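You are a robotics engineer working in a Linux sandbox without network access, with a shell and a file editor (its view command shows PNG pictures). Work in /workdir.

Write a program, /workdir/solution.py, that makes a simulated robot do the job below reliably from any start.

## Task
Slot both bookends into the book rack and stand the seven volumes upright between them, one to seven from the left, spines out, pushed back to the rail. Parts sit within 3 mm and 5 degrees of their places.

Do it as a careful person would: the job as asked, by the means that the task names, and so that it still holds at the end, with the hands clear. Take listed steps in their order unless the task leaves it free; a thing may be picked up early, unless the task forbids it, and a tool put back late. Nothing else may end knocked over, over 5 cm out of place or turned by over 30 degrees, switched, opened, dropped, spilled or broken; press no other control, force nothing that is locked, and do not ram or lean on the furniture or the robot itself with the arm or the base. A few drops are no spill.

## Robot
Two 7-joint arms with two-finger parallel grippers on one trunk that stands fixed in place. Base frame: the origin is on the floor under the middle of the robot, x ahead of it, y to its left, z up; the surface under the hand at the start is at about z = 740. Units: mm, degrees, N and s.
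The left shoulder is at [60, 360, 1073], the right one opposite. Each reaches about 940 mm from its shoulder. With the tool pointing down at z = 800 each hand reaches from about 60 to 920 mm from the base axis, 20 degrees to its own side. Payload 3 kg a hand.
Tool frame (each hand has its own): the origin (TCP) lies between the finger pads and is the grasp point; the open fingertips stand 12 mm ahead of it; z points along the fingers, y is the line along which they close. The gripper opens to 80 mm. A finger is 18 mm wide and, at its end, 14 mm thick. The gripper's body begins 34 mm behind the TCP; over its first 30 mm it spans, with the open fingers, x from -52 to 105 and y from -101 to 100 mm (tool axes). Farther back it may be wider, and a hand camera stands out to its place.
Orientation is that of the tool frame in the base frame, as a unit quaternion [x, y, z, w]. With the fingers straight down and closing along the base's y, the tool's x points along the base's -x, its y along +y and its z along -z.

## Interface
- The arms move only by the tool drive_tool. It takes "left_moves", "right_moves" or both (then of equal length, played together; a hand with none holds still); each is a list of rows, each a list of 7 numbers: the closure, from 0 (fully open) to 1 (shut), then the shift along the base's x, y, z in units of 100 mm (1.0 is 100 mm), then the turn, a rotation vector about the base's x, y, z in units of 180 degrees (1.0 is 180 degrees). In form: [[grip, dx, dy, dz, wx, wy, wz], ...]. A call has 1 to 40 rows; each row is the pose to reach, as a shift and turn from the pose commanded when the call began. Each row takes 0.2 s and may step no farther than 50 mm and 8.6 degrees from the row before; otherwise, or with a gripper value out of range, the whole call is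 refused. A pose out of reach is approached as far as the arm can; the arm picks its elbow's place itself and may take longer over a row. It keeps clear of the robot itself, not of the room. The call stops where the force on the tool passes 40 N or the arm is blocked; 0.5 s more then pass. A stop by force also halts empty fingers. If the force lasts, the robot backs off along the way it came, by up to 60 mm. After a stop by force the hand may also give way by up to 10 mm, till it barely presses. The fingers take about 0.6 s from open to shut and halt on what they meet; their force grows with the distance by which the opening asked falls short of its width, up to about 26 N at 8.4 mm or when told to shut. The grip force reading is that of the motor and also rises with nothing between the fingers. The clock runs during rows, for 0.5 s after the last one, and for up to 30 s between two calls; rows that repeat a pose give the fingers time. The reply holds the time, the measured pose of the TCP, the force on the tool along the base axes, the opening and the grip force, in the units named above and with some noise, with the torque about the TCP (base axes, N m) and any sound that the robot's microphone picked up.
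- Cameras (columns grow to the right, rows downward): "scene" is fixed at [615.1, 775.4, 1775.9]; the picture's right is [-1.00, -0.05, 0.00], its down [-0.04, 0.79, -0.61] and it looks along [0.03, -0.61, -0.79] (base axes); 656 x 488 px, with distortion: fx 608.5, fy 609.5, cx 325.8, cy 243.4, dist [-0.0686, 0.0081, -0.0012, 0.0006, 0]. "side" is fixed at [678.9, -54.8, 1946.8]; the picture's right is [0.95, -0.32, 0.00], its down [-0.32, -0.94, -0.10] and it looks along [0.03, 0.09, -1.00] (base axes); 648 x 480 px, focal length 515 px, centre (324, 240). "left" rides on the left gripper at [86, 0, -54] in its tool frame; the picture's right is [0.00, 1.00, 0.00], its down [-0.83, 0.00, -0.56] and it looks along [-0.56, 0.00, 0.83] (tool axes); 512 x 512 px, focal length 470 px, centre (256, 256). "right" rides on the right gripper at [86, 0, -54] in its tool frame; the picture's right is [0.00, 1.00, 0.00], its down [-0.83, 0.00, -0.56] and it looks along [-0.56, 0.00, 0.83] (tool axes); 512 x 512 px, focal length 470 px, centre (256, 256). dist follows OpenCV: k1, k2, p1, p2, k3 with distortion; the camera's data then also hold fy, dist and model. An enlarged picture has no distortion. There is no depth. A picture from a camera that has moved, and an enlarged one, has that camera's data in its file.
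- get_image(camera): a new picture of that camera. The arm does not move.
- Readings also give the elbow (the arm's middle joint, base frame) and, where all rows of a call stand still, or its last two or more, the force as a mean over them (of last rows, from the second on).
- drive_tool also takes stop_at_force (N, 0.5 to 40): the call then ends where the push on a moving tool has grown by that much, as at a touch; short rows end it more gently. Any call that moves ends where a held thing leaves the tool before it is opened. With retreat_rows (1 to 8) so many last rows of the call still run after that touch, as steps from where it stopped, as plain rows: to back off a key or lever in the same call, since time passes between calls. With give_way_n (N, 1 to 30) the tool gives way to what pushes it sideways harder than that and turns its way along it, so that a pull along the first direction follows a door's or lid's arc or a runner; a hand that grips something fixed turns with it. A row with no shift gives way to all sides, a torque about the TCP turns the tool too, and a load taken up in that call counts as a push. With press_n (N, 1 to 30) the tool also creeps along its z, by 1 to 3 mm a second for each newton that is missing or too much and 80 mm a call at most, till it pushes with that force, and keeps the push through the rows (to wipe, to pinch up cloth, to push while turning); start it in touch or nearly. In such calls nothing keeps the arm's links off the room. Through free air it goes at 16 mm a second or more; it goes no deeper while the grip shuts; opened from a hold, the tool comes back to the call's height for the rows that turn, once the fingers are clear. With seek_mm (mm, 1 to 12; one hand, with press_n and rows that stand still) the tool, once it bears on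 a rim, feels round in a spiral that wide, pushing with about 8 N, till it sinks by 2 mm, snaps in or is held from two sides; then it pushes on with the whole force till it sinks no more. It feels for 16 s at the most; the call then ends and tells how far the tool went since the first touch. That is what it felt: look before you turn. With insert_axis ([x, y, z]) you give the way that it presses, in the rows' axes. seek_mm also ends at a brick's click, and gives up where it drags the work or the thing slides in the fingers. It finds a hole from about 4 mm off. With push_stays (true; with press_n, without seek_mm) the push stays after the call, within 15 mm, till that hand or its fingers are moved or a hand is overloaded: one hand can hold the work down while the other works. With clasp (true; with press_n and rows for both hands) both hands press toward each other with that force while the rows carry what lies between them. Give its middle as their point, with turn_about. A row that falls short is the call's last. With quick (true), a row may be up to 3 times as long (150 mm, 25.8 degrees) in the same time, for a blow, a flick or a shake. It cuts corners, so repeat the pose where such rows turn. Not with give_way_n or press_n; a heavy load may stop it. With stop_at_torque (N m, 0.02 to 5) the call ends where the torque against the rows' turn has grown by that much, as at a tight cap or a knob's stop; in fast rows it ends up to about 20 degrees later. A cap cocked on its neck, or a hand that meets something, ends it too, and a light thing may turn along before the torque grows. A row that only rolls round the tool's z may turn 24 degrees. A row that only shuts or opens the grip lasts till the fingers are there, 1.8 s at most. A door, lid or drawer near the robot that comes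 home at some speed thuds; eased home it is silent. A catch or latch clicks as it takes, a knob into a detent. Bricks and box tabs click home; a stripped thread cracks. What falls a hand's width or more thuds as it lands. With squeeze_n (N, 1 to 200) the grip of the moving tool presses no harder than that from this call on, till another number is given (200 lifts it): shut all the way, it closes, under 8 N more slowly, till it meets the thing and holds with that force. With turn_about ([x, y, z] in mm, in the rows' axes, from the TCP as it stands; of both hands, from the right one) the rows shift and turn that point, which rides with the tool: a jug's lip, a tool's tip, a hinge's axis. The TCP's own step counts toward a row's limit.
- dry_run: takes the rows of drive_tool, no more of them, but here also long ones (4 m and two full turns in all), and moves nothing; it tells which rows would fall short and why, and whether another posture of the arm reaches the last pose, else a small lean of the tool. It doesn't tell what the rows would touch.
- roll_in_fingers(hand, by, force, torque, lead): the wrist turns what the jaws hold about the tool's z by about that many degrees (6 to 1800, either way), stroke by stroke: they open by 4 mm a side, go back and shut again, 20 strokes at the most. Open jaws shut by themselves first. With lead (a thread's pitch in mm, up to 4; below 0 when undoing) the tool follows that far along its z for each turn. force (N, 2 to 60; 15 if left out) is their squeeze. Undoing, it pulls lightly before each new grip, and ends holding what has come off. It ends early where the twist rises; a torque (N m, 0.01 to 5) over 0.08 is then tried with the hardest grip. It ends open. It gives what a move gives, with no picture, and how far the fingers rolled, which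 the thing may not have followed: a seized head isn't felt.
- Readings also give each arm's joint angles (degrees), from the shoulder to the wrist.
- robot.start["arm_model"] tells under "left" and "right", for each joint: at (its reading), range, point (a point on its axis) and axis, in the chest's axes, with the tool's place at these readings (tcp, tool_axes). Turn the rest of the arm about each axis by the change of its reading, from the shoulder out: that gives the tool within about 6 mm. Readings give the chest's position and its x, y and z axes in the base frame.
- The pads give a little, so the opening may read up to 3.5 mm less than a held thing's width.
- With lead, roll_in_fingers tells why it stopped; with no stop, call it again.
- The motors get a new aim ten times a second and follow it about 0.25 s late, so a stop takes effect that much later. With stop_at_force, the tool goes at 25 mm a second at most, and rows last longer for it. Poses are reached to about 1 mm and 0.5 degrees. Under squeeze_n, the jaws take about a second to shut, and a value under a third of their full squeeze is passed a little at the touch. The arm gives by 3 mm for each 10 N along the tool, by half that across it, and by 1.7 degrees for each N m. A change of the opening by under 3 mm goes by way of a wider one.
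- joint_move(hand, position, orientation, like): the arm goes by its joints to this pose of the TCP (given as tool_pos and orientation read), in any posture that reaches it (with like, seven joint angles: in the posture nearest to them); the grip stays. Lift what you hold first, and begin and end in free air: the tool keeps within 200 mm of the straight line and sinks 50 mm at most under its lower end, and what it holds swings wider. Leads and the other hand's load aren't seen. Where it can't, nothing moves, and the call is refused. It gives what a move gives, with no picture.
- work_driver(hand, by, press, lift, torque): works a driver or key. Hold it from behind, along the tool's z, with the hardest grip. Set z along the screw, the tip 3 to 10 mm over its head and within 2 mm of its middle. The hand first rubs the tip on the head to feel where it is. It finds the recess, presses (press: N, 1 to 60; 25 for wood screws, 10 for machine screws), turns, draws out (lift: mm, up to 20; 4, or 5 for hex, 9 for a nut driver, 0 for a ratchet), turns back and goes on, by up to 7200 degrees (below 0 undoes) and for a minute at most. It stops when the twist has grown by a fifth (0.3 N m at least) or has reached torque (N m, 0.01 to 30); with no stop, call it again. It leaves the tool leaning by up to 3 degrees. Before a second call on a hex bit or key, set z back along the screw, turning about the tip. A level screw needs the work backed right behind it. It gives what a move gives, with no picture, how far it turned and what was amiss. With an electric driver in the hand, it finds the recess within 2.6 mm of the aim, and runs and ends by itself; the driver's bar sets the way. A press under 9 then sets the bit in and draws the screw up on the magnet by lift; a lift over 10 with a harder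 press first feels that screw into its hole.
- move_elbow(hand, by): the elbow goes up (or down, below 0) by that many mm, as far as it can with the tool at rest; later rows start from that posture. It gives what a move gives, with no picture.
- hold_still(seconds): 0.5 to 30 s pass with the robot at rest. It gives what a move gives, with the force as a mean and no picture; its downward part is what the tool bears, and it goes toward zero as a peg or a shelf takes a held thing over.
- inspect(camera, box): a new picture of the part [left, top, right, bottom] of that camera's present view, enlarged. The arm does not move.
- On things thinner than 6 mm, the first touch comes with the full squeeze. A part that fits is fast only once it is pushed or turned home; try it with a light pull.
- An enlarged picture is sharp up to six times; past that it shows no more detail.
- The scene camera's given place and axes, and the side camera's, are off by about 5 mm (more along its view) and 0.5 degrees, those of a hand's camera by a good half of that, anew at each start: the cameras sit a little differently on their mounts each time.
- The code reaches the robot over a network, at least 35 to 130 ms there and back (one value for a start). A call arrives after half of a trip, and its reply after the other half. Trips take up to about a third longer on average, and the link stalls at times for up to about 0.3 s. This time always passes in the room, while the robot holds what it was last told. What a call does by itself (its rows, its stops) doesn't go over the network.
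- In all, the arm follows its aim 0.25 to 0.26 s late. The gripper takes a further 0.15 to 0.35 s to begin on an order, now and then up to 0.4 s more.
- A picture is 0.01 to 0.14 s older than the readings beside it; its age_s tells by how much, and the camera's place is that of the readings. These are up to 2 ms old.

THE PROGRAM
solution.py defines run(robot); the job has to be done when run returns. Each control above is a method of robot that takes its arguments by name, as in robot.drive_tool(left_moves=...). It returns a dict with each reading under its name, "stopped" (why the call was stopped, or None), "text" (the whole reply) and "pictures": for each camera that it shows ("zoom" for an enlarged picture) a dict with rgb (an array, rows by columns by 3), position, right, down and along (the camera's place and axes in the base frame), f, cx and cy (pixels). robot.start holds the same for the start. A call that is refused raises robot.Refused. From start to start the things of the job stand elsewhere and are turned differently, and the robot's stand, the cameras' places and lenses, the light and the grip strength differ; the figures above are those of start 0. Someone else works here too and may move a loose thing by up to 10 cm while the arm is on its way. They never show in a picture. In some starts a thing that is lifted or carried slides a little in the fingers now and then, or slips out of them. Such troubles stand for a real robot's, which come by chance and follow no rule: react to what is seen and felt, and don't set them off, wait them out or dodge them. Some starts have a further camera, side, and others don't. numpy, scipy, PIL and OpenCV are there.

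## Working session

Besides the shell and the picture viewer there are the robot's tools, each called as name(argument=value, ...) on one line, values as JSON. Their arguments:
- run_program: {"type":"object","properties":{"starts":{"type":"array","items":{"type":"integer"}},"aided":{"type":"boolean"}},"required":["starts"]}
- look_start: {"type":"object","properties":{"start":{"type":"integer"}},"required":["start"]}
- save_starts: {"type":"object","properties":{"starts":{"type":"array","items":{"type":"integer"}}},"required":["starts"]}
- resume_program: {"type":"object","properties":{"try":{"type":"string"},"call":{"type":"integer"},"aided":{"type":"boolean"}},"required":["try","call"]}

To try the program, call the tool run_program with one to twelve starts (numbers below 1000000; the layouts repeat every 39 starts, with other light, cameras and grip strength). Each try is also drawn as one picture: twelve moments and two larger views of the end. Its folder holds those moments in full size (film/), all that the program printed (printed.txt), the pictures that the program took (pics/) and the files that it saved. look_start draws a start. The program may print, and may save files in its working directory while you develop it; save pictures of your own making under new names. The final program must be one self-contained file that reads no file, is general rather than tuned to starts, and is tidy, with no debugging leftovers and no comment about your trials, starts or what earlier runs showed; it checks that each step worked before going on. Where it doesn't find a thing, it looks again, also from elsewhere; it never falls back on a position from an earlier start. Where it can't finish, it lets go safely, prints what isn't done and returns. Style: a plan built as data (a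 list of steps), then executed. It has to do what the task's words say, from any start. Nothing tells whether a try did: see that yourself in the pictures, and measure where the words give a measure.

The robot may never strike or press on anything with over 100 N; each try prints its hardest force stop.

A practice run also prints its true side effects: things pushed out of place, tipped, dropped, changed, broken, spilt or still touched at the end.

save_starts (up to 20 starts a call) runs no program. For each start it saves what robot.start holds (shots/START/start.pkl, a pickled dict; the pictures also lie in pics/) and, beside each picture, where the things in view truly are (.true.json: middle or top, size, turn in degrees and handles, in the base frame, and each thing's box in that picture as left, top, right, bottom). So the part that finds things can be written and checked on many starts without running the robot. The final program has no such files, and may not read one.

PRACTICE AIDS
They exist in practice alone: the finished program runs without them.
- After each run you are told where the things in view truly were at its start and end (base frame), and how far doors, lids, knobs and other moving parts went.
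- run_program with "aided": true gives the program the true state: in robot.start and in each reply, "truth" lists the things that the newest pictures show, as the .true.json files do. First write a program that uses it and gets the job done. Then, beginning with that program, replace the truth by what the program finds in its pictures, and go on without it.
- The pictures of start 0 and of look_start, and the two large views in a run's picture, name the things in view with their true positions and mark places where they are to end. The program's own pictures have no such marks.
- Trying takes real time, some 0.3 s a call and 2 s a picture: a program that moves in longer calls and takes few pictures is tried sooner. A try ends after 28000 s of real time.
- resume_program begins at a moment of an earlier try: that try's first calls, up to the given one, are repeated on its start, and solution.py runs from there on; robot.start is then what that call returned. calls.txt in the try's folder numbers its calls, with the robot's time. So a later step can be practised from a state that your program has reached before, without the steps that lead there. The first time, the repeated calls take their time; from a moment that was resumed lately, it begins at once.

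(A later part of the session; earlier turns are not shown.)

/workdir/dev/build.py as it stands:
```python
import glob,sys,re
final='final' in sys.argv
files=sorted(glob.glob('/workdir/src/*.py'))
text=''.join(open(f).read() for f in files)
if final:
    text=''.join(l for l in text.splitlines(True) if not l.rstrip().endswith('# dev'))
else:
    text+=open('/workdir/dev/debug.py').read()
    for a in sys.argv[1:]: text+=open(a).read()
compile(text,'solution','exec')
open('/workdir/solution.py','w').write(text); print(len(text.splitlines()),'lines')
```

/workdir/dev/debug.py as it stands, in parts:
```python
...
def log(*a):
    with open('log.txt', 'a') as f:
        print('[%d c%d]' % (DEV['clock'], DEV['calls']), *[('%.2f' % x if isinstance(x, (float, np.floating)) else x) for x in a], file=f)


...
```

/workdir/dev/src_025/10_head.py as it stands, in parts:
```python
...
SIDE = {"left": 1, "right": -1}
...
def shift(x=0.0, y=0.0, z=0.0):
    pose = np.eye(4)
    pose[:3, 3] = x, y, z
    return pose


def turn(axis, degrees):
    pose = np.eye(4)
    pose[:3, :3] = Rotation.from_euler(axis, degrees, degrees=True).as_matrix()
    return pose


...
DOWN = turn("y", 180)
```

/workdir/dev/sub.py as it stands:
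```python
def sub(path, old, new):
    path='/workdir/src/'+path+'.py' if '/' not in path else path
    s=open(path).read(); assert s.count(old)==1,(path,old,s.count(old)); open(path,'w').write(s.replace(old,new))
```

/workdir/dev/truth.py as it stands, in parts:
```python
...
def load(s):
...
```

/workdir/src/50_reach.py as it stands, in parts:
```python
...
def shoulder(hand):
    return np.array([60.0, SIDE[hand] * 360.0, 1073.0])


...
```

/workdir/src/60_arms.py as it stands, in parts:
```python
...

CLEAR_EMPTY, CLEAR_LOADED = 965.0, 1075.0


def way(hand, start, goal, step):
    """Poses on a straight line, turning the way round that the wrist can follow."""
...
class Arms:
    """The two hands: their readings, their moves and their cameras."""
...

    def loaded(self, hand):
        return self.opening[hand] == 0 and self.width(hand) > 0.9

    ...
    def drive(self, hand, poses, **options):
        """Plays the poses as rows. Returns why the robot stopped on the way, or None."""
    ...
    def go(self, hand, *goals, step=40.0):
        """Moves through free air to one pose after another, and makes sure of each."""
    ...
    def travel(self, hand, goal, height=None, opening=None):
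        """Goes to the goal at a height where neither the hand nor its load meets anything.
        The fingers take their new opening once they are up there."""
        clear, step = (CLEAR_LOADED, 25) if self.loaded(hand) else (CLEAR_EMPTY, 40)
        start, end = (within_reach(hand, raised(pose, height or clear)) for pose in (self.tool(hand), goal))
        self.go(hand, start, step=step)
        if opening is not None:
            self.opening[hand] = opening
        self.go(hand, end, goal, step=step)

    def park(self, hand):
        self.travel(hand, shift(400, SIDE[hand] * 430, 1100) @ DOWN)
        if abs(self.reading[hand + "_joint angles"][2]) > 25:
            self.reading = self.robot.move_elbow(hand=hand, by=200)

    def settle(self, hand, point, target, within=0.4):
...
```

View /workdir/runs/027_start251/film.png

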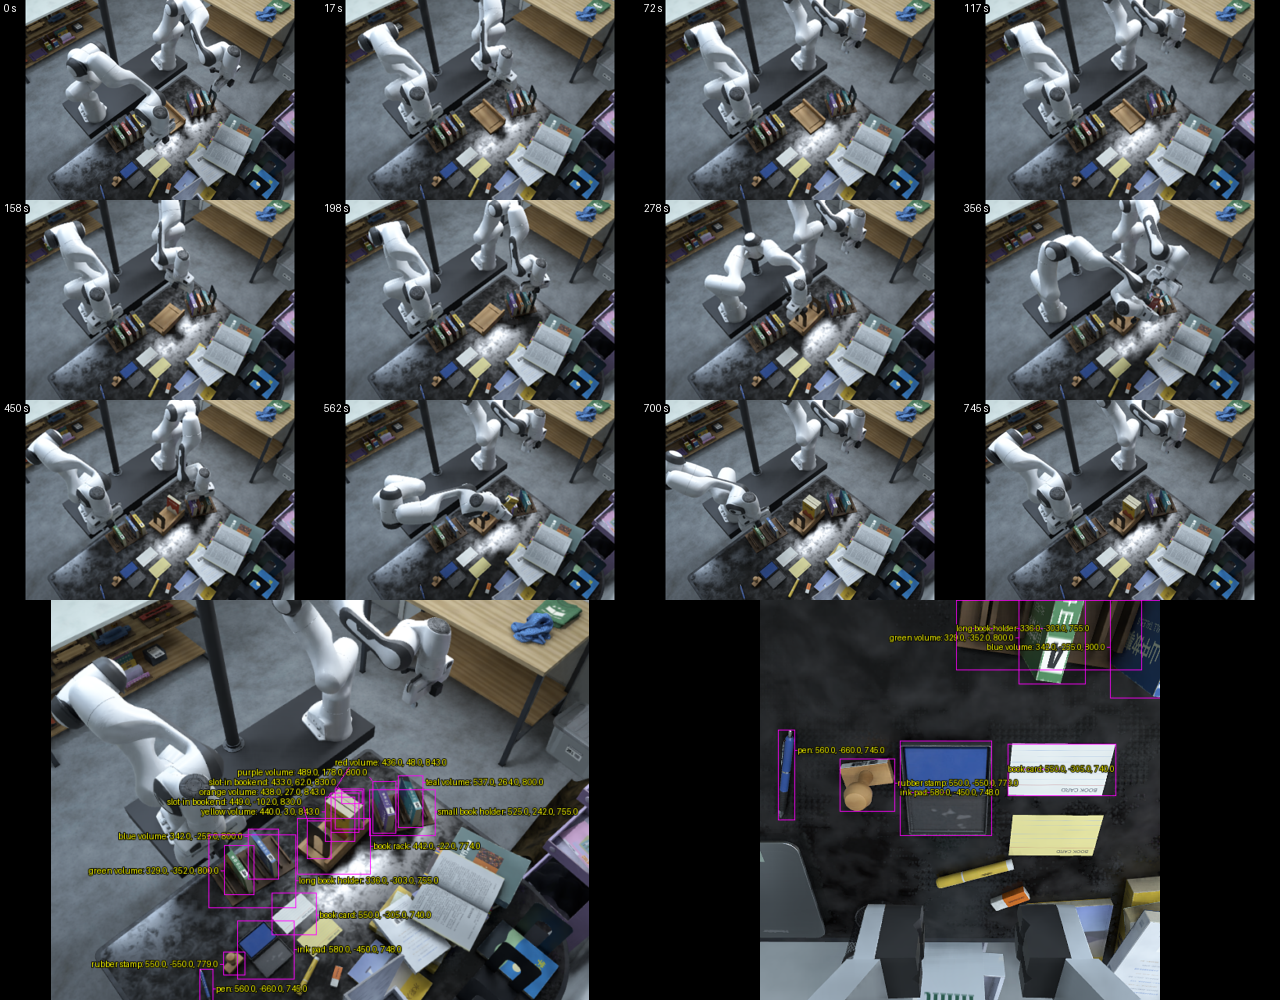

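```bash
cd /workdir && grep -n "take right\|bookend right\|volume 1\|take 1 " runs/027_start251/log.txt | cut -c1-150; grep "volumes\|take 4\|volume 4" runs/020_start95/log.txt | cut -c1-200; echo; grep -n "" runs/027_start250/log.txt | sed -n '/slot the left/,/slot the right/p' | cut -c1-170; echo; sed -n '/== stand volume 7/,/== close up the left/p' runs/027_start248/log.txt | cut -c1-170
cat > solution.py <<'E'
import numpy as np
def run(robot):
    def show(r,n): print(n,r['right_tool_pos'],r['right_joint angles'],r['right_elbow'],r.get('stopped'))
    show(robot.start,'start'); print(robot.start['text'][:600])
    m=robot.start.get('arm_model')
    if m: print([(j['range']) for j in m['right']['joints']] if 'joints' in m['right'] else str(m['right'])[:900])
    rows=[[0.675,0,0,-0.2*k,0,0,0] for k in (1,2)]
    print(robot.dry_run(right_moves=rows+[[0.675,0,0,-0.6,0,0,0],[0.675,0,0,-0.97,0,0,0]])['text'][:900])
    for by in (-30,-30,-40):
        try:
            r=robot.move_elbow(hand='right',by=by); show(r,'elbow')
            print(robot.dry_run(right_moves=rows+[[0.675,0,0,-0.6,0,0,0],[0.675,0,0,-0.97,0,0,0]])['text'][:500])
        except Exception as e: print(e)
    r=robot.drive_tool(right_moves=rows); show(r,'down'); print(r['text'][:300])
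E
```

```text
8:[94 c41] bookend right 24.99 
27:[249 c110] bookend right 25.21 
28:[264 c116]   take right 0 -0.09 2.00 [0.5, 2.4, -0.1] [0.21, -0.18, 0.14]
39:[320 c147] == stand volume 1
40:[322 c149] volume 1 0.00 0.91 0.91 [0.4 0.3 0.1] 
42:[334 c154]   take 1 0 -0.60 21.80 [-0.4, -1.3, 1.0] [-0.04, -0.05, -0.02]
44:[363 c164]   take 1 0 0.27 21.60 [2.2, 0.4, -1.4] [0.0, -0.06, 0.0]
[31 c20] == find the volumes
[75 c37] volumes 1 [-0.3  0.3  0.5]  2 [-0.2 -0.   0.5]  3 [0.2 0.  0.5] yaw 4 [0.2 0.6 0.5] yaw 5 [-0.  -0.6  0.5]  6 [0.  0.5 0.5] yaw 7 [-0.2  0.6  0.5] 
[634 c288] == stand volume 4
[641 c291] volume 4 0.00 0.91 [-0.6 -0.   0.1] MISS [-0.3  0.6  0.5] yaw 0.3 tilt 90
[657 c302]   take 4 -0.21 20.90 [-0.5, -0.5, 1.2] [-0.05, 0.0, 0.07]
[686 c312]   take 4 0.12 21.10 [0.7, 0.5, 1.0] [-0.01, 0.0, -0.01]

23:[295 c131] == slot the left bookend
24:[305 c137] bookend left 26.31 
25:[318 c143]   take left 0 2.22 2.00 [0.1, -0.1, -0.2] [0.01, 0.02, -0.01]
26:[327 c149]   rack [ 0.1  0.6 -0.1] 0.98 
27:[333 c152]   rack [ 0.  -0.5 -0.2] 1.00 
28:[336 c153]   rest [-65.3 -49.7  28.2]
29:[341 c158]   tip 0.56 -1.75 2.00 
30:[355 c165]    sink 5.22 [2.2, -0.1, -1.3] [0.05, -0.23, 0.01]
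31:[358 c166]    sink 10.56 [0.2, 1.0, 0.3] [0.06, 0.04, 0.0]
32:[359 c167]    sink 10.64 [0.3, 1.1, 0.6] [0.06, -0.02, -0.01]
33:[361 c168]   insert 0 10.55 [0.6, -0.1, 0.9] [0.05, 0.01, -0.01]
34:[368 c174]   insert 1.20 -4.03 [-1.4, 1.8, 0.4] [0.14, 0.08, -0.04]
35:[375 c179]   insert -1.20 -0.80 [0.1, -0.4, 0.1] [-0.1, -0.02, -0.01]
36:[383 c187]   insert 2.40 -5.44 [-0.8, 0.3, -0.8] [0.28, 0.08, -0.02]
37:[390 c194]   insert -2.40 -5.90 [1.4, -2.3, -1.7] [-0.16, -0.02, 0.07]
38:[391 c195] TROUBLE the left bookend does not go into its slot 
39:[410 c208] measure 3 [700.8  64.2 740.  -84.6] 0.99  [-1.3 -0.1 -2.3 -0.  -0.1  0.1] [ 0.  -2.9  3.5  0.   0.1  0.1]
40:[425 c215]   rack [ 0.5  0.4 -0.1] 0.98 
41:[431 c218]   rack [ 0.2 -0.3 -0.1] 0.98 
42:[433 c220]   rest [-67.9 -50.4  39.1]
43:[439 c225]   tip 0.82 -4.75 1.90 
44:[451 c230]    sink 4.61 [2.2, -0.3, -1.2] [-0.07, -0.15, 0.02]
45:[455 c231]   insert 0 18.31 [0.3, 0.6, 2.5] [0.03, 0.05, 0.0]
46:[462 c236]   rack [-0.3 -1.   0.2] 1.00 
47:[462 c236]   slotted 25.12
48:[462 c236] == slot the right bookend

[1403 c636] == stand volume 7
[1427 c650] volume 7 0.00 0.89 0.89 [ 0.  -0.1 -0.1] 
[1432 c654]   again 0.96
[1440 c656]   take 7 0 0.61 27.10 [0.7, 0.4, -0.2] [0.03, -0.06, 0.02]
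[1445 c659] STOP stopped in row 7 (right hand): the held thing left the tool; the commanded pose is now the measured one
[1445 c659] TROUBLE the right hand was stopped: stopped in row 7 (right hand): the held thing left the tool; the commanded pose is now the measured one 
[1455 c667] reseat 7 0.90 0.31 -0.69 
[1488 c688] measure 6 [ 581.5 -159.3  740.   -74.9] 0.96  [-0.3 -2.3 -2.   0.4  0.1  0. ] [-0.9  0.4  7.9 -0.  -0.   0.1]
[1495 c691] volumes 7 [684.4 -17.4]
[1526 c709] volume 7 0.00 0.89 0.89 [1.2 0.2 0.2] 
[1533 c715]   again 0.96
[1540 c717]   take 7 0 -0.50 27.00 [0.3, -0.8, 0.2] [-0.03, 0.03, 0.02]
[1557 c725]   hold 0.93 [-0.9 -0.5  1.2  0.1] 27.00 
[1570 c728]   take 7 0 0.95 26.80 [-2.4, 0.7, 0.0] [-0.03, 0.05, -0.04]
[1588 c737]   hold 0.97 [-0.4 -0.7 -0.1  0.2] 26.80 
[1588 c737]   rack [0.5 0.2 0.2] 0.97 
[1613 c747]   down [-0.2  0.6 -0.8] [-0.9, -0.3, 0.8] [-0.01, 0.08, 0.01]
[1627 c752]   push 1.83 [-0.8, -0.3, -0.5]
[1629 c753]   push 0.17 [-2.6, -0.4, -0.3]
[1635 c759]   rack [-0.  -0.4 -0.4] 1.00 
[1635 c759]   stands 7 0.96 [ 1.2  0.2 -0.1] 
[1635 c759] == close up the left end of the row
```

resume_program(try="027_start251", call=300)

```text
start 251: the program ran to its end; ended at 660 s after 8 calls; force stops 1, the hardest at 40 N; side effects: none; picture: runs/028_start251/film.png
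truly, at the start (base frame, mm): book rack middle [435.0, -12.0, 774.0], turned -3.0 degrees; slot-in bookend middle [562.0, 308.0, 830.0], turned -120.0 degrees; teal volume middle [537.0, 264.0, 800.0], turned -120.0 degrees; orange volume middle [513.0, 221.0, 800.0], turned -120.0 degrees; purple volume middle [489.0, 178.0, 800.0], turned -120.0 degrees; yellow volume middle [348.0, -206.0, 800.0], turned -98.0 degrees; blue volume middle [342.0, -255.0, 800.0], turned -98.0 degrees; red volume middle [336.0, -303.0, 800.0], turned -98.0 degrees; green volume middle [329.0, -352.0, 800.0], turned -98.0 degrees; slot-in bookend middle [322.0, -402.0, 830.0], turned -98.0 degrees; book card middle [660.0, -295.0, 740.0]; book card middle [550.0, -305.0, 740.0]; highlighter middle [730.0, -410.0, 749.0], turned -70.0 degrees; eraser middle [790.0, -350.0, 746.0], turned -60.0 degrees; open book front half middle [868.0, 149.0, 850.0], turned to 200.8 degrees (shut 0.0, open 190.0); ink pad middle [580.0, -450.0, 748.0], turned -90.0 degrees
truly, at the end (base frame, mm): book rack middle [441.0, -22.0, 774.0], turned -85.0 degrees; slot-in bookend middle [434.0, 60.0, 830.0], turned -85.0 degrees; teal volume middle [537.0, 264.0, 800.0], turned -120.0 degrees; orange volume middle [513.0, 221.0, 800.0], turned -120.0 degrees; purple volume middle [489.0, 179.0, 800.0], turned -120.0 degrees; yellow volume middle [414.0, 3.0, 843.0], turned -85.0 degrees; blue volume middle [342.0, -255.0, 800.0], turned -98.0 degrees; red volume middle [435.0, 48.0, 843.0], turned -85.0 degrees; green volume middle [329.0, -352.0, 800.0], turned -98.0 degrees; slot-in bookend middle [448.0, -102.0, 830.0], turned -85.0 degrees; long book holder middle [336.0, -303.0, 755.0],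 turned -98.0 degrees; book card middle [550.0, -305.0, 740.0]; ink pad middle [580.0, -450.0, 748.0], turned -90.0 degrees; rubber stamp middle [550.0, -550.0, 779.0], turned -82.0 degrees; book card middle [660.0, -295.0, 740.0]; pen middle [560.0, -660.0, 745.0], turned -20.0 degrees
truly, parts that move: open book front half turns from 0 (shut) to 190 (open) degrees: 200.8 at the start, 200.8 to 200.8 on the way, 200.8 at the end; teal textbook cover turns from 0 (shut) to 175 (open) degrees: -0 at the start, -0 to -0 on the way, -0 at the end; open book front binding turns from -3 (shut) to 46 (open) degrees: 40.6 at the start, 40.6 to 40.6 on the way, 40.6 at the end; workbook cover turns from 0 (shut) to 175 (open) degrees: -0 at the start, -0 to -0 on the way, -0 at the end; bookkeeping textbook cover turns from 0 (shut) to 175 (open) degrees: -0 at the start, -0 to -0 on the way, -0 at the end; essay book cover turns from 0 (shut) to 175 (open) degrees: -0 at the start, -0 to -0 on the way, -0 at the end; psychology book cover turns from 0 (shut) to 175 (open) degrees: -0 at the start, -0 to -0 on the way, -0 at the end; open book back binding turns from -3 (shut) to 46 (open) degrees: 40.6 at the start, 40.6 to 40.6 on the way, 40.6 at the end
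start [324.8, -351.1, 870.0] [-54.7, -72.4, 84.0, 173.1, 82.1, 73.5, -39.6] [-44.1, -67.7, 1180.5] None
clock: 655.4
left_tool_pos: [402.4, 430.5, 1142.9]
left_orientation: [-0.003, 1.0, -0.003, -0.004]
left_ft_force: [0.3, -0.7, 0.5]
left_torque: [-0.01, 0.0, 0.04]
left_gripper_width: 80.1
left_grip_force: 0.0
left_joint angles: [0.9, -38.6, -10.3, 143.2, -6.3, 75.4, -5.2]
left_elbow: [-72.8, 373.2, 1368.8]
right_tool_pos: [324.8, -351.1, 870.0]
right_orientation: [0.069, 0.998, 0.003, 0.0]
right_ft_force: [0.5, 0.2, 1.2]
right_torque: [-0.05, 0.0, 0.0]
right_gripper_width: 26.0
right_grip_force: 0.1
right_joint angles: [-54.7, -72.4, 84.0, 173.1, 82.1, 73.5, -39.6]
right_elbow: [-44.1, -67.7, 
{'at': [5.72, 7.51, 4.63, 117.18, -0.73, 55.33, 10.73], 'range': [[-164.0, 164.0], [-99.0, 99.0], [-164.0, 164.0], [6.0, 174.0], [-164.0, 164.0], [-33.0, 179.0], [-209.0, 119.0]], 'point': [[60.0, -360.0, 0.0], [60.0, -360.0, 0.0], [101.1, -355.9, 313.3], [181.6, -341.1, 302.5], [538.2, -274.6, 152.0], [538.2, -274.6, 152.0], [624.6, -258.3, 45.0]], 'axis': [[0.0, 0.0, 1.0], [-0.0997, 0.995, 0.0], [0.1301, 0.013, 0.9914], [-0.179, 0.9838, 0.0105], [0.8081, 0.1531, -0.5688], [-0.1861, 0.9825, 0.0], [0.0001, 0.0, -1.0]], 'slides': [False, False, False, False, False, False, False], 'tcp': [624.6, -258.3, -55.0], 'tool_axes': [[-1.0, 0.0, -0.0001], [0.0, 1.0, 0.0], [0.0001, 0.0, -1.0]]}
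every row is in reach
elbow [324.7, -351.2, 870.0] [-55.0, -75.8, 85.0, 173.0, 83.5, 76.7, -40.0] [-46.7, -62.2, 1155.7] None
every row is in reach
elbow [324.5, -351.1, 870.0] [-55.3, -79.3, 86.0, 173.0, 84.9, 80.0, -40.3] [-49.6, -58.4, 1135.9] None
every row is in reach
elbow [324.6, -351.1, 870.0] [-55.7, -86.4, 87.9, 172.9, 87.7, 86.8, -40.6] [-49.7, -53.4, 1098.3] None
every row is in reach
down [325.8, -351.1, 830.3] [-58.1, -80.1, 97.0, 171.8, 95.7, 79.5, -41.9] [-34.3, -52.1, 1118.6] None
clock: 659.8
left_tool_pos: [402.2, 430.5, 1142.9]
left_orientation: [-0.003, 1.0, -0.004, -0.003]
left_ft_force: [-0.7, 0.4, -0.3]
left_torque: [0.0, -0.02, -0.02]
left_gripper_width: 80.1
left_grip_force: 0.1
left_joint angles: [0.9, -38.6, -10.3, 143.2, -6.3, 75.4, -5.2]
left_elbow: [-72.8, 373.2
```

```bash
cd /workdir && cat > dev/ends.py <<'E'
# line: start rackx racky yaw  endA  teal orange purple yellow blue red green  endB   (x y each, in the order of the reply)
import sys,numpy as np
X=[22,-48,66.5,-25,43.5,-69,-1]
for l in sys.stdin:
    v=np.array(l.split(),float)
    if len(v)<22: continue
    P=v[4:].reshape(-1,2)-v[1:3]; a=np.radians(v[3]); M=np.array([[np.cos(a),np.sin(a)],[-np.sin(a),np.cos(a)]]); p=P@M.T
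    want=np.array([(82.5*np.sign(p[0,0]),0)]+[(x,1.5) for x in X]+[(82.5*np.sign(p[-1,0]),0)])
    e=np.linalg.norm(p-want,axis=1); print(int(v[0]),'ends',e[[0,-1]].round(1),(p-want)[[0,-1],0].round(1),'volumes max',e[1:-1].max().round(1),'order ok',list(np.argsort(p[1:-1,0]))==[5,1,3,6,0,4,2])
E
python dev/ends.py <<'E'
240 580 23 -125 627 91 568 5 609 62 542 -33 595 43 556 -14 621 79 582 24 532 -46
241 757 9 -92 759 93 757 -13 759 57 756 -58 758 34 757 -34 760 79 758 11 754 -75
242 667 69 -81 654 151 672 47 661 117 679 4 664 95 675 26 657 138 668 71 680 -12
243 620 16 -90 619 98 621 -5 621 66 622 -49 621 43 621 -26 621 86 621 17 621 -68
244 691 -63 -100 707 18 688 -86 701 -16 680 -129 697 -39 684 -107 705 5 692 -63 675 -146
245 719 -66 -105 740 14 714 -89 732 -21 703 -131 727 -43 709 -109 738 0 720 -67 698 -146
246 662 34 -96 670 117 660 12 668 83 656 -32 665 60 658 -9 670 103 663 36 652 -48
247 711 44 -80 696 125 716 23 703 92 724 -22 707 69 720 1 700 113 712 45 726 -39
248 582 -159 -75 559 -79 589 -180 570 -112 601 -224 576 -135 594 -202 565 -92 583 -158 604 -241
249 661 -59 -91 663 23 662 -82 663 -11 661 -127 663 -35 661 -103 664 10 662 -59 659 -141
250 701 64 -85 693 146 704 42 698 114 708 -2 700 89 706 22 696 134 702 65 709 -19
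E
python - <<'E'
import glob,json,numpy as np
R=[]
for s in range(39):
    T={}
    for f in glob.glob(f'/workdir/shots/{s}/pics/*.true.json'):
        j=json.load(open(f))
        for t in (j if isinstance(j,list) else j.get('things',[])):
            if 'volume' in t['name'] or 'bookend' in t['name']:
                c=t['centre']; T[t['name'],c[1]>0]=min(np.hypot(c[0]-60,c[1]-y) for y in (360,-360))
    R.append((round(min(T.values())),s))
print(sorted(R)[:8])
E
python dev/build.py >/dev/null; cat > dev/x3.py <<'E'


def run(robot):
    arms = Arms(robot)
    def show(n): print(n, arms.tool('right')[:3, 3], np.array(arms.reading['right_joint angles']), np.array(arms.reading['right_elbow']))
    for x, y, swing in ((329, -352, 0), (329, -352, 1), (310, -360, 1), (300, -340, 0), (300, -380, 0)):
        arms.park('right'); show('park')
        tool = shift(x, y, 900) @ turn('z', -8) @ DOWN
        arms.travel('right', shift(z=65) @ tool, opening=26); show('over %d %d' % (x, y))
        if swing:
            arms.reading = robot.move_elbow(hand='right', by=-60); show(' swung')
        for k in range(3):
            arms.drive('right', way('right', arms.tool('right'), shift(z=25 if x < 320 else -23) @ tool, 40)); show(' down')
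            if arms.tool('right')[2, 3] < (930 if x < 320 else 880): break
            print(arms.reading['text'][-200:].replace('\n', ' ') if k == 0 and 0 else '', end='')
            arms.reading = robot.move_elbow(hand='right', by=-60); show(' elbow')
E
python dev/build.py dev/x3.py
```

```text
240 ends [0.5 1.6] [-0.2  1.6] volumes max 1.3 order ok True
241 ends [1.8 1.6] [-1.5  1.6] volumes max 1.4 order ok True
242 ends [0.5 0.5] [-0.5 -0.5] volumes max 1.2 order ok True
243 ends [1.1 1.8] [0.5 1.5] volumes max 2.1 order ok True
244 ends [1.7 2.4] [-0.  2.] volumes max 1.3 order ok True
245 ends [0.5 0.5] [-0.2  0.2] volumes max 1.7 order ok True
246 ends [1.1 1.4] [-0.9  0.1] volumes max 1.7 order ok True
247 ends [0.7 1.9] [0.1 1.8] volumes max 1.2 order ok True
248 ends [1.7 2.4] [-0.7  2.4] volumes max 1.5 order ok True
249 ends [0.7 0.7] [ 0.5 -0.5] volumes max 1.5 order ok True
250 ends [0.8 1.1] [0.1 0.9] volumes max 2.1 order ok True
[(265, 17), (416, 28), (462, 9), (470, 36), (472, 15), (484, 10), (486, 3), (490, 2)]
1629 lines
```

run_program(starts=[251], aided=true)

```text
start 251: the program ran to its end; ended at 57 s after 42 calls; force stops 0; side effects: none; picture: runs/029_start251/film.png
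truly, at the start (base frame, mm): book rack middle [435.0, -12.0, 774.0], turned -3.0 degrees; slot-in bookend middle [562.0, 308.0, 830.0], turned -120.0 degrees; teal volume middle [537.0, 264.0, 800.0], turned -120.0 degrees; orange volume middle [513.0, 221.0, 800.0], turned -120.0 degrees; purple volume middle [489.0, 178.0, 800.0], turned -120.0 degrees; yellow volume middle [348.0, -206.0, 800.0], turned -98.0 degrees; blue volume middle [342.0, -255.0, 800.0], turned -98.0 degrees; red volume middle [336.0, -303.0, 800.0], turned -98.0 degrees; green volume middle [329.0, -352.0, 800.0], turned -98.0 degrees; slot-in bookend middle [322.0, -402.0, 830.0], turned -98.0 degrees; book card middle [660.0, -295.0, 740.0]; book card middle [550.0, -305.0, 740.0]; highlighter middle [730.0, -410.0, 749.0], turned -70.0 degrees; eraser middle [790.0, -350.0, 746.0], turned -60.0 degrees; open book front half middle [868.0, 149.0, 850.0], turned to 200.8 degrees (shut 0.0, open 190.0); ink pad middle [580.0, -450.0, 748.0], turned -90.0 degrees
truly, at the end (base frame, mm): book rack middle [435.0, -12.0, 774.0], turned -3.0 degrees; slot-in bookend middle [562.0, 308.0, 830.0], turned -120.0 degrees; teal volume middle [537.0, 264.0, 800.0], turned -120.0 degrees; orange volume middle [513.0, 221.0, 800.0], turned -120.0 degrees; purple volume middle [489.0, 178.0, 800.0], turned -120.0 degrees; yellow volume middle [348.0, -206.0, 800.0], turned -98.0 degrees; blue volume middle [342.0, -255.0, 800.0], turned -98.0 degrees; red volume middle [336.0, -303.0, 800.0], turned -98.0 degrees; green volume middle [329.0, -352.0, 800.0], turned -98.0 degrees; slot-in bookend middle [322.0, -403.0, 830.0], turned -98.0 degrees; long book holder middle [336.0, -303.0, 755.0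], turned -98.0 degrees; book card middle [550.0, -305.0, 740.0]; ink pad middle [580.0, -450.0, 748.0], turned -90.0 degrees; open book front half middle [868.0, 149.0, 850.0], turned to 200.8 degrees (shut 0.0, open 190.0); rubber stamp middle [550.0, -550.0, 779.0], turned -82.0 degrees; teal textbook cover middle [884.0, 238.0, 833.0], turned to -0.0 degrees (shut 0.0, open 175.0)
truly, parts that move: open book front half turns from 0 (shut) to 190 (open) degrees: 200.8 at the start, 200.8 to 200.8 on the way, 200.8 at the end; teal textbook cover turns from 0 (shut) to 175 (open) degrees: -0 at the start, -0 to -0 on the way, -0 at the end; open book front binding turns from -3 (shut) to 46 (open) degrees: 40.6 at the start, 40.6 to 40.6 on the way, 40.6 at the end; workbook cover turns from 0 (shut) to 175 (open) degrees: -0 at the start, -0 to -0 on the way, -0 at the end
6.4 -52.2  35.3 173.6  32.5  57.6 -13.8] [-104.2 -224.4 1320.4]
 down [ 329.  -353.6  878.5] [-50.2 -53.4  74.1 173.6  69.4  55.1 -34.5] [ -32.6 -122.9 1279.8]
park [ 400.  -429.4 1099.8] [-30.3 -39.3  16.4 149.3  10.9  69.2 -21.3] [ -44.5 -268.6 1369.5]
over 329 -352 [ 329.9 -352.1  965.6] [-23.2 -49.8  31.  173.5  28.6  55.7 -11.3] [-101.  -246.1 1331.5]
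 swung [ 329.7 -352.1  965.6] [-24.1 -50.2  32.1 173.4  29.6  56.1 -12.1] [-103.9 -240.2 1327.6]
 down [ 330.1 -352.4  878.1] [-49.2 -51.4  73.4 173.6  68.2  52.9 -33.1] [ -30.8 -133.4 1289.6]
park [ 400.4 -430.4 1100.7] [-25.8 -38.8  12.3 149.5   8.3  68.6 -19.1] [ -55.7 -283.8 1369.4]
over 310 -360 [ 310.1 -360.4  964.9] [-44.6 -72.2  53.9 173.6  52.3  76.1 -31.2] [ -95.  -111.6 1216.8]
 swung [ 310.1 -360.3  964.9] [-52.2 -82.8  60.4 172.3  59.6  86.7 -37.4] [ -71.8  -71.8 1154.9]
 down [ 310.2 -360.3  925.3] [-57.3 -98.7  75.6 173.7  76.9 100.2 -43.1] [ -42.7  -52.7 1043.2]
park [ 400.8 -431.5 1100.9] [-27.  -38.6  13.3 149.2   8.7  68.8 -19.8] [ -50.7 -284.  1368.3]
over 300 -340 [ 300.1 -339.8  964.7] [-46.5 -85.9  60.1 173.6  59.9  89.2 -32.9] [-104.6  -84.1 1137.8]
 down [ 301.2 -340.2  944.4] [-51.9 -98.9  70.  173.8  70.9 100.9 -38. ] [ -74.5  -62.9 1048.9]
 elbow [ 301.1 -340.   944.2] [-51.8 -98.8  70.1 173.8  70.9 100.8 -37.9] [ -74.7  -64.4 1053.2]
 down [ 301.7 -339.2  940.2] [-51.4 -98.5  71.1 174.   71.9 100.4 -37.7] [ -77.5  -64.5 1053.4]
 elbow [ 301.7 -339.1  940.2] [-51.4 -98.6  71.1 174.   71.9 100.4 -37.7] [ -77.5  -64.5 1053.4]
 down [ 302.5 -339.8  936.5] [-52.2 -98.7  72.1 173.8  72.9 101.  -38.3] [ -71.5  -58.6 1051.9]
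 elbow [ 302.4 -339.9  936.6] [-52.2 -98.7  72.1 173.8  72.8 101.  -38.3] [ -71.5  -58.6 1051.9]
park [ 400.5 -430.1 1099.7] [-31.7 -39.7  17.5 149.4  11.9  69.  -22.6] [ -46.8 -264.3 1364.8]
over 300 -380 [ 300.3 -380.5  964.9] [-55.5 -84.9  59.6 173.8  59.3  88.1 -41.9] [ -56.7  -63.5 1144.9]
 down [ 301.4 -379.7  942.9] [-61.4 -98.8  70.5 173.7  71.1 101.  -47.8] [ -21.9  -43.3 1051.3]
 elbow [ 301.2 -379.7  942.9] [-61.4 -98.8  70.5 173.7  71.1 100.9 -47.8] [ -21.9  -43.3 1051.3]
 down [ 302.2 -380.5  939.1] [-61.3 -98.5  71.5 173.9  72.  100.4 -47.8] [ -21.9  -43.3 1051.3]
 elbow [ 302.2 -380.4  939.2] [-61.3 -98.5  71.4 173.9  72.1 100.4 -47.7] [ -25.1  -44.2 1050.7]
 down [ 302.7 -380.6  935.6] [-61.5 -98.7  72.4 173.9  73.  100.8 -47.7] [ -21.7  -41.6 1051. ]
 elbow [ 302.6 -380.6  935.7] [-61.5 -98.7  72.4 173.9  73.  100.8 -47.7] [ -19.8  -46.  1048.4]
```

```bash
cd /workdir; cat > dev/x3.py <<'E'


def run(robot):
    arms = Arms(robot)
    def show(n): print(n, arms.tool('right')[:3, 3].round(), np.array(arms.reading['right_joint angles']).round())
    for x, y, j3, lean in ((328, -350, -20, 0), (328, -350, -5, 0), (328, -350, 15, 0), (328, -350, -20, 8), (300, -350, -20, 12)):
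        arms.park('right')
        t = arms.tool('right')
        arms.reading = robot.joint_move(hand='right', position=t[:3, 3].tolist(), orientation=Rotation.from_matrix(t[:3, :3]).as_quat().tolist(), like=[-11 - 1.15 * j3, -38, j3, 149, 0.67 * j3, 68, -12 - 0.55 * j3]); show('park')
        tool = shift(x, y, 877) @ turn('z', -8) @ turn('y', lean) @ DOWN
        try:
            arms.travel('right', shift(z=88) @ tool @ shift(20), opening=26); show(' look')
            arms.go('right', shift(z=88) @ tool)
            arms.drive('right', way('right', arms.tool('right'), tool, 40)); show(' down')
            if arms.tool('right')[2, 3] > 882:
                print(robot.dry_run(**arms.rows('right', [tool]))['text'][:400])
        except Trouble as e:
            print(e)
E
python dev/build.py dev/x3.py
```

```text
1631 lines
```

run_program(starts=[251], aided=true)

```text
start 251: the program ran to its end; ended at 54 s after 39 calls; force stops 2, the hardest at 40 N; side effects: set bookend right is still touched; picture: runs/030_start251/film.png
truly, at the start (base frame, mm): book rack middle [435.0, -12.0, 774.0], turned -3.0 degrees; slot-in bookend middle [562.0, 308.0, 830.0], turned -120.0 degrees; teal volume middle [537.0, 264.0, 800.0], turned -120.0 degrees; orange volume middle [513.0, 221.0, 800.0], turned -120.0 degrees; purple volume middle [489.0, 178.0, 800.0], turned -120.0 degrees; yellow volume middle [348.0, -206.0, 800.0], turned -98.0 degrees; blue volume middle [342.0, -255.0, 800.0], turned -98.0 degrees; red volume middle [336.0, -303.0, 800.0], turned -98.0 degrees; green volume middle [329.0, -352.0, 800.0], turned -98.0 degrees; slot-in bookend middle [322.0, -402.0, 830.0], turned -98.0 degrees; book card middle [660.0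, -295.0, 740.0]; book card middle [550.0, -305.0, 740.0]; highlighter middle [730.0, -410.0, 749.0], turned -70.0 degrees; eraser middle [790.0, -350.0, 746.0], turned -60.0 degrees; open book front half middle [868.0, 149.0, 850.0], turned to 200.8 degrees (shut 0.0, open 190.0); ink pad middle [580.0, -450.0, 748.0], turned -90.0 degrees
truly, at the end (base frame, mm): book rack middle [435.0, -12.0, 774.0], turned -3.0 degrees; slot-in bookend middle [562.0, 308.0, 830.0], turned -120.0 degrees; teal volume middle [537.0, 264.0, 800.0], turned -120.0 degrees; orange volume middle [513.0, 221.0, 800.0], turned -120.0 degrees; purple volume middle [489.0, 178.0, 800.0], turned -120.0 degrees; yellow volume middle [348.0, -206.0, 800.0], turned -98.0 degrees; blue volume middle [342.0, -255.0, 800.0], turned -98.0 degrees; red volume middle [336.0, -303.0, 800.0], turned -98.0 degrees; green volume middle [329.0, -352.0, 800.0], turned -98.0 degrees; slot-in bookend middle [322.0, -403.0, 830.0], turned -98.0 degrees; long book holder middle [336.0, -303.0, 755.0], turned -98.0 degrees; book card middle [550.0, -305.0, 740.0]; ink pad middle [580.0, -450.0, 748.0], turned -90.0 degrees; open book front half middle [868.0, 149.0, 850.0], turned to 200.8 degrees (shut 0.0, open 190.0); rubber stamp middle [550.0, -550.0, 779.0], turned -82.0 degrees; teal textbook cover middle [884.0, 238.0, 833.0], turned to -0.0 degrees (shut 0.0, open 175.0)
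truly, parts that move: open book front half turns from 0 (shut) to 190 (open) degrees: 200.8 at the start, 200.8 to 200.8 on the way, 200.8 at the end; teal textbook cover turns from 0 (shut) to 175 (open) degrees: -0 at the start, -0 to -0 on the way, -0 at the end; open book front binding turns from -3 (shut) to 46 (open) degrees: 40.6 at the start, 40.6 to 40.6 on the way, 40.6 at the end; workbook cover turns from 0 (shut) to 175 (open) degrees: -0 at the start, -0 to -0 on the way, -0 at the end
park [ 401. -430. 1100.] [ 10. -40. -18. 149. -13.  70.  -0.]
 look [ 306. -347.  966.] [ 49. -76. -56. 174. -55.  80.  52.]
 down [ 329. -350.  916.] [ 49. -58. -63. 173. -60.  62.  50.]
right hand would fall short: row 1 (row 1: the arm would meet the robot's body; short by 39.0 mm and 0.0 degrees; another posture of the arm reaches the last pose)
park [ 400. -430. 1100.] [ -6. -38.  -5. 149.  -3.  68.  -9.]
 look [ 310. -347.  966.] [-41. -72.  53. 174.  52.  75. -28.]
 down [ 329. -350.  878.] [-49. -54.  74. 174.  70.  55. -33.]
park [ 400. -430. 1100.] [-29. -39.  15. 149.  10.  69. -21.]
 look [ 307. -348.  964.] [-43. -76.  56. 174.  55.  80. -30.]
 down [ 327. -349.  878.] [-51. -61.  78. 173.  74.  62. -35.]
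park [ 400. -430. 1100.] [ 10. -40. -19. 149. -12.  69.  -0.]
 look [ 308. -346.  967.] [ 11. -45. -10. 173.  -7.  60.  16.]
 down [ 329. -350.  881.] [ 25. -25. -30. 174. -18.  38.  22.]
park [ 400. -430. 1100.] [  9. -40. -18. 149. -12.  69.  -0.]
 look [ 280. -346.  969.] [ 19. -51. -20. 174. -13.  68.  22.]
 down [ 301. -350.  882.] [ 46. -40. -59. 173. -42.  53.  38.]
every row is in reach
```

```bash
cd /workdir && python - <<'E'
exec(open('dev/sub.py').read())
sub('60_arms','''CLEAR_EMPTY, CLEAR_LOADED = 965.0, 1075.0
''','''CLEAR_EMPTY, CLEAR_LOADED = 965.0, 1075.0
ELBOW_IN = [-29, -39, 15, 149, 10, 69, -21]
''')
sub('60_arms','''        clear, step = (CLEAR_LOADED, 25) if self.loaded(hand) else (CLEAR_EMPTY, 40)
''','''        if np.linalg.norm((goal[:3, 3] - shoulder(hand))[:2]) < 290 and self.elbow_swing(hand) < 3:
            self.tuck(hand)
        clear, step = (CLEAR_LOADED, 25) if self.loaded(hand) else (CLEAR_EMPTY, 40)
''')
sub('60_arms','''        if abs(self.reading[hand + "_joint angles"][2]) > 25:
            self.reading = self.robot.move_elbow(hand=hand, by=200)
''','''        if abs(self.elbow_swing(hand)) > 25:
            self.reading = self.robot.move_elbow(hand=hand, by=200)

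    def tuck(self, hand):
        """Turns the elbow inward: close to its shoulder the arm has room to fold on that side only."""
        self.park(hand)
        self.reading = self.robot.joint_move(hand=hand, position=self.reading[hand + "_tool_pos"],
                                             orientation=self.reading[hand + "_orientation"], like=ELBOW_IN)
        log("  tuck", hand, self.reading[hand + "_joint angles"])  # dev
''')
sub('60_arms','''    def loaded(self, hand):''','''    def elbow_swing(self, hand):
        return self.reading[hand + "_joint angles"][2]

    def loaded(self, hand):''')
E
cat > dev/x3.py <<'E'


def run(robot):
    arms = Arms(robot)
    for hand, x, y in (('right', 328, -350), ('left', 328, 350)):
        def show(n): print(hand, n, arms.tool(hand)[:3, 3].round(), np.array(arms.reading[hand + '_joint angles']).round(), np.array(arms.reading[hand + '_elbow']).round())
        arms.park(hand)
        t, j3 = arms.tool(hand), -22
        arms.reading = robot.joint_move(hand=hand, position=t[:3, 3].tolist(), orientation=Rotation.from_matrix(t[:3, :3]).as_quat().tolist(), like=[-11 - 1.15 * j3, -38, j3, 149, 0.67 * j3, 68, -12 - 0.55 * j3]); show('park')
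        tool = shift(x, y, 877) @ turn('z', 8 * SIDE[hand]) @ DOWN
        try:
            arms.travel(hand, shift(z=88) @ tool @ shift(20), opening=26); show(' look')
            arms.go(hand, shift(z=88) @ tool, tool); show(' down')
            arms.park(hand); show(' parked')
        except Trouble as e:
            print(e)
E
python dev/build.py dev/x3.py
```

```text
1642 lines
```

run_program(starts=[251], aided=true)

```text
start 251: the program ran to its end; ended at 35 s after 22 calls; force stops 0; side effects: none; picture: runs/031_start251/film.png
truly, at the start (base frame, mm): book rack middle [435.0, -12.0, 774.0], turned -3.0 degrees; slot-in bookend middle [562.0, 308.0, 830.0], turned -120.0 degrees; teal volume middle [537.0, 264.0, 800.0], turned -120.0 degrees; orange volume middle [513.0, 221.0, 800.0], turned -120.0 degrees; purple volume middle [489.0, 178.0, 800.0], turned -120.0 degrees; yellow volume middle [348.0, -206.0, 800.0], turned -98.0 degrees; blue volume middle [342.0, -255.0, 800.0], turned -98.0 degrees; red volume middle [336.0, -303.0, 800.0], turned -98.0 degrees; green volume middle [329.0, -352.0, 800.0], turned -98.0 degrees; slot-in bookend middle [322.0, -402.0, 830.0], turned -98.0 degrees; book card middle [660.0, -295.0, 740.0]; book card middle [550.0, -305.0, 740.0]; highlighter middle [730.0, -410.0, 749.0], turned -70.0 degrees; eraser middle [790.0, -350.0, 746.0], turned -60.0 degrees; open book front half middle [868.0, 149.0, 850.0], turned to 200.8 degrees (shut 0.0, open 190.0); ink pad middle [580.0, -450.0, 748.0], turned -90.0 degrees
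truly, at the end (base frame, mm): book rack middle [435.0, -12.0, 774.0], turned -3.0 degrees; slot-in bookend middle [562.0, 308.0, 830.0], turned -120.0 degrees; teal volume middle [537.0, 264.0, 800.0], turned -120.0 degrees; orange volume middle [513.0, 221.0, 800.0], turned -120.0 degrees; purple volume middle [489.0, 178.0, 800.0], turned -120.0 degrees; yellow volume middle [348.0, -206.0, 800.0], turned -98.0 degrees; blue volume middle [342.0, -255.0, 800.0], turned -98.0 degrees; red volume middle [336.0, -303.0, 800.0], turned -98.0 degrees; green volume middle [329.0, -352.0, 800.0], turned -98.0 degrees; slot-in bookend middle [322.0, -402.0, 830.0], turned -98.0 degrees; long book holder middle [336.0, -303.0, 755.0], turned -98.0 degrees; rubber stamp middle [550.0, -550.0, 779.0], turned -82.0 degrees; ink pad middle [580.0, -450.0, 748.0], turned -90.0 degrees; book card middle [550.0, -305.0, 740.0]; small book holder middle [525.0, 242.0, 755.0], turned -120.0 degrees; pen middle [560.0, -660.0, 745.0], turned -20.0 degrees
truly, parts that move: open book front half turns from 0 (shut) to 190 (open) degrees: 200.8 at the start, 200.8 to 200.8 on the way, 200.8 at the end; teal textbook cover turns from 0 (shut) to 175 (open) degrees: -0 at the start, -0 to -0 on the way, -0 at the end; open book front binding turns from -3 (shut) to 46 (open) degrees: 40.6 at the start, 40.6 to 40.6 on the way, 40.6 at the end; workbook cover turns from 0 (shut) to 175 (open) degrees: -0 at the start, -0 to -0 on the way, -0 at the end
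right park [ 400. -429. 1100.] [ 12. -40. -20. 149. -14.  70.   1.] [ -76. -418. 1363.]
right  look [ 309. -346.  965.] [-44. -76.  56. 173.  55.  80. -30.] [-106. -108. 1193.]
right  down [ 328. -350.  878.] [-52. -62.  78. 173.  74.  62. -36.] [ -44. -100. 1239.]
right  parked [ 400. -429. 1100.] [-29. -39.  16. 149.  10.  69. -21.] [ -53. -274. 1368.]
left park [ 399.  430. 1100.] [ 11. -40. -20. 149. -14.  70.   1.] [ -78.  417. 1364.]
left  look [309. 347. 964.] [-42. -74.  55. 174.  54.  78. -29.] [-107.  114. 1206.]
left  down [329. 349. 878.] [-51. -58.  77. 173.  72.  59. -35.] [ -40.  110. 1259.]
left  parked [ 400.  430. 1099.] [-30. -39.  16. 149.  10.  69. -22.] [ -47.  273. 1370.]
```

```bash
cd /workdir && python dev/build.py final && cp solution.py dev/sol_final1.py && rm -rf dev/src_032 && cp -r src dev/src_032 && grep -n "log(\|truth\|open(\|# dev\|import" solution.py; grep -n "#" solution.py | cut -c1-130; ls runs | sed 's/.*start//' | sort -n | uniq | tail -14 | tr '\n' ' '
```

```text
1536 lines
11:import itertools
13:import cv2
14:import numpy as np
15:from scipy.ndimage import gaussian_filter1d, maximum_filter
16:from scipy.optimize import least_squares
17:from scipy.spatial import ConvexHull, KDTree
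18:from scipy.spatial.transform import Rotation
45:# ---------------------------------------------------------------- poses
118:# ---------------------------------------------------------------- pictures
249:# ---------------------------------------------------------------- seeing the rack
344:# ---------------------------------------------------------------- seeing volumes and bookends
534:# ---------------------------------------------------------------- where the hands can go
837:# ---------------------------------------------------------------- moving the hands
982:# ---------------------------------------------------------------- the job
1008:        self.rack_trail = []    # every place where the rack has stood
1009:        self.rail_grips = []    # every tool pose at which the rack has been reached for
1010:        self.sought = set(THICKNESS)    # the volumes whose place is not known, or in doubt
1011:        self.stored = {}        # thing: its pose in its holder, as last seen there
1012:        self.held = {}          # thing: the hand, and the tool's pose in the thing's frame
1013:        self.placed = {}        # thing: its pose in the rack's frame
1014:        self.worker = {}        # thing: the hand that put it there
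1015:        self.slots = {}         # bookend: -1 for the left slot, 1 for the right one
1016:        self.spines = {}        # volume: the Pattern of its spine
1017:        self.slid = dict.fromkeys(THICKNESS, 0.0)    # volume: how far it has been slid in its holder
1063:    # ------------------------------------------------------------ finding things
1141:    # ------------------------------------------------------------ making the work reachable
1206:    # ------------------------------------------------------------ taking things and passing them on
1319:    # ------------------------------------------------------------ the bookends
1409:    # ------------------------------------------------------------ the volumes
231 233 240 241 242 243 244 245 246 247 248 249 250 251 
```

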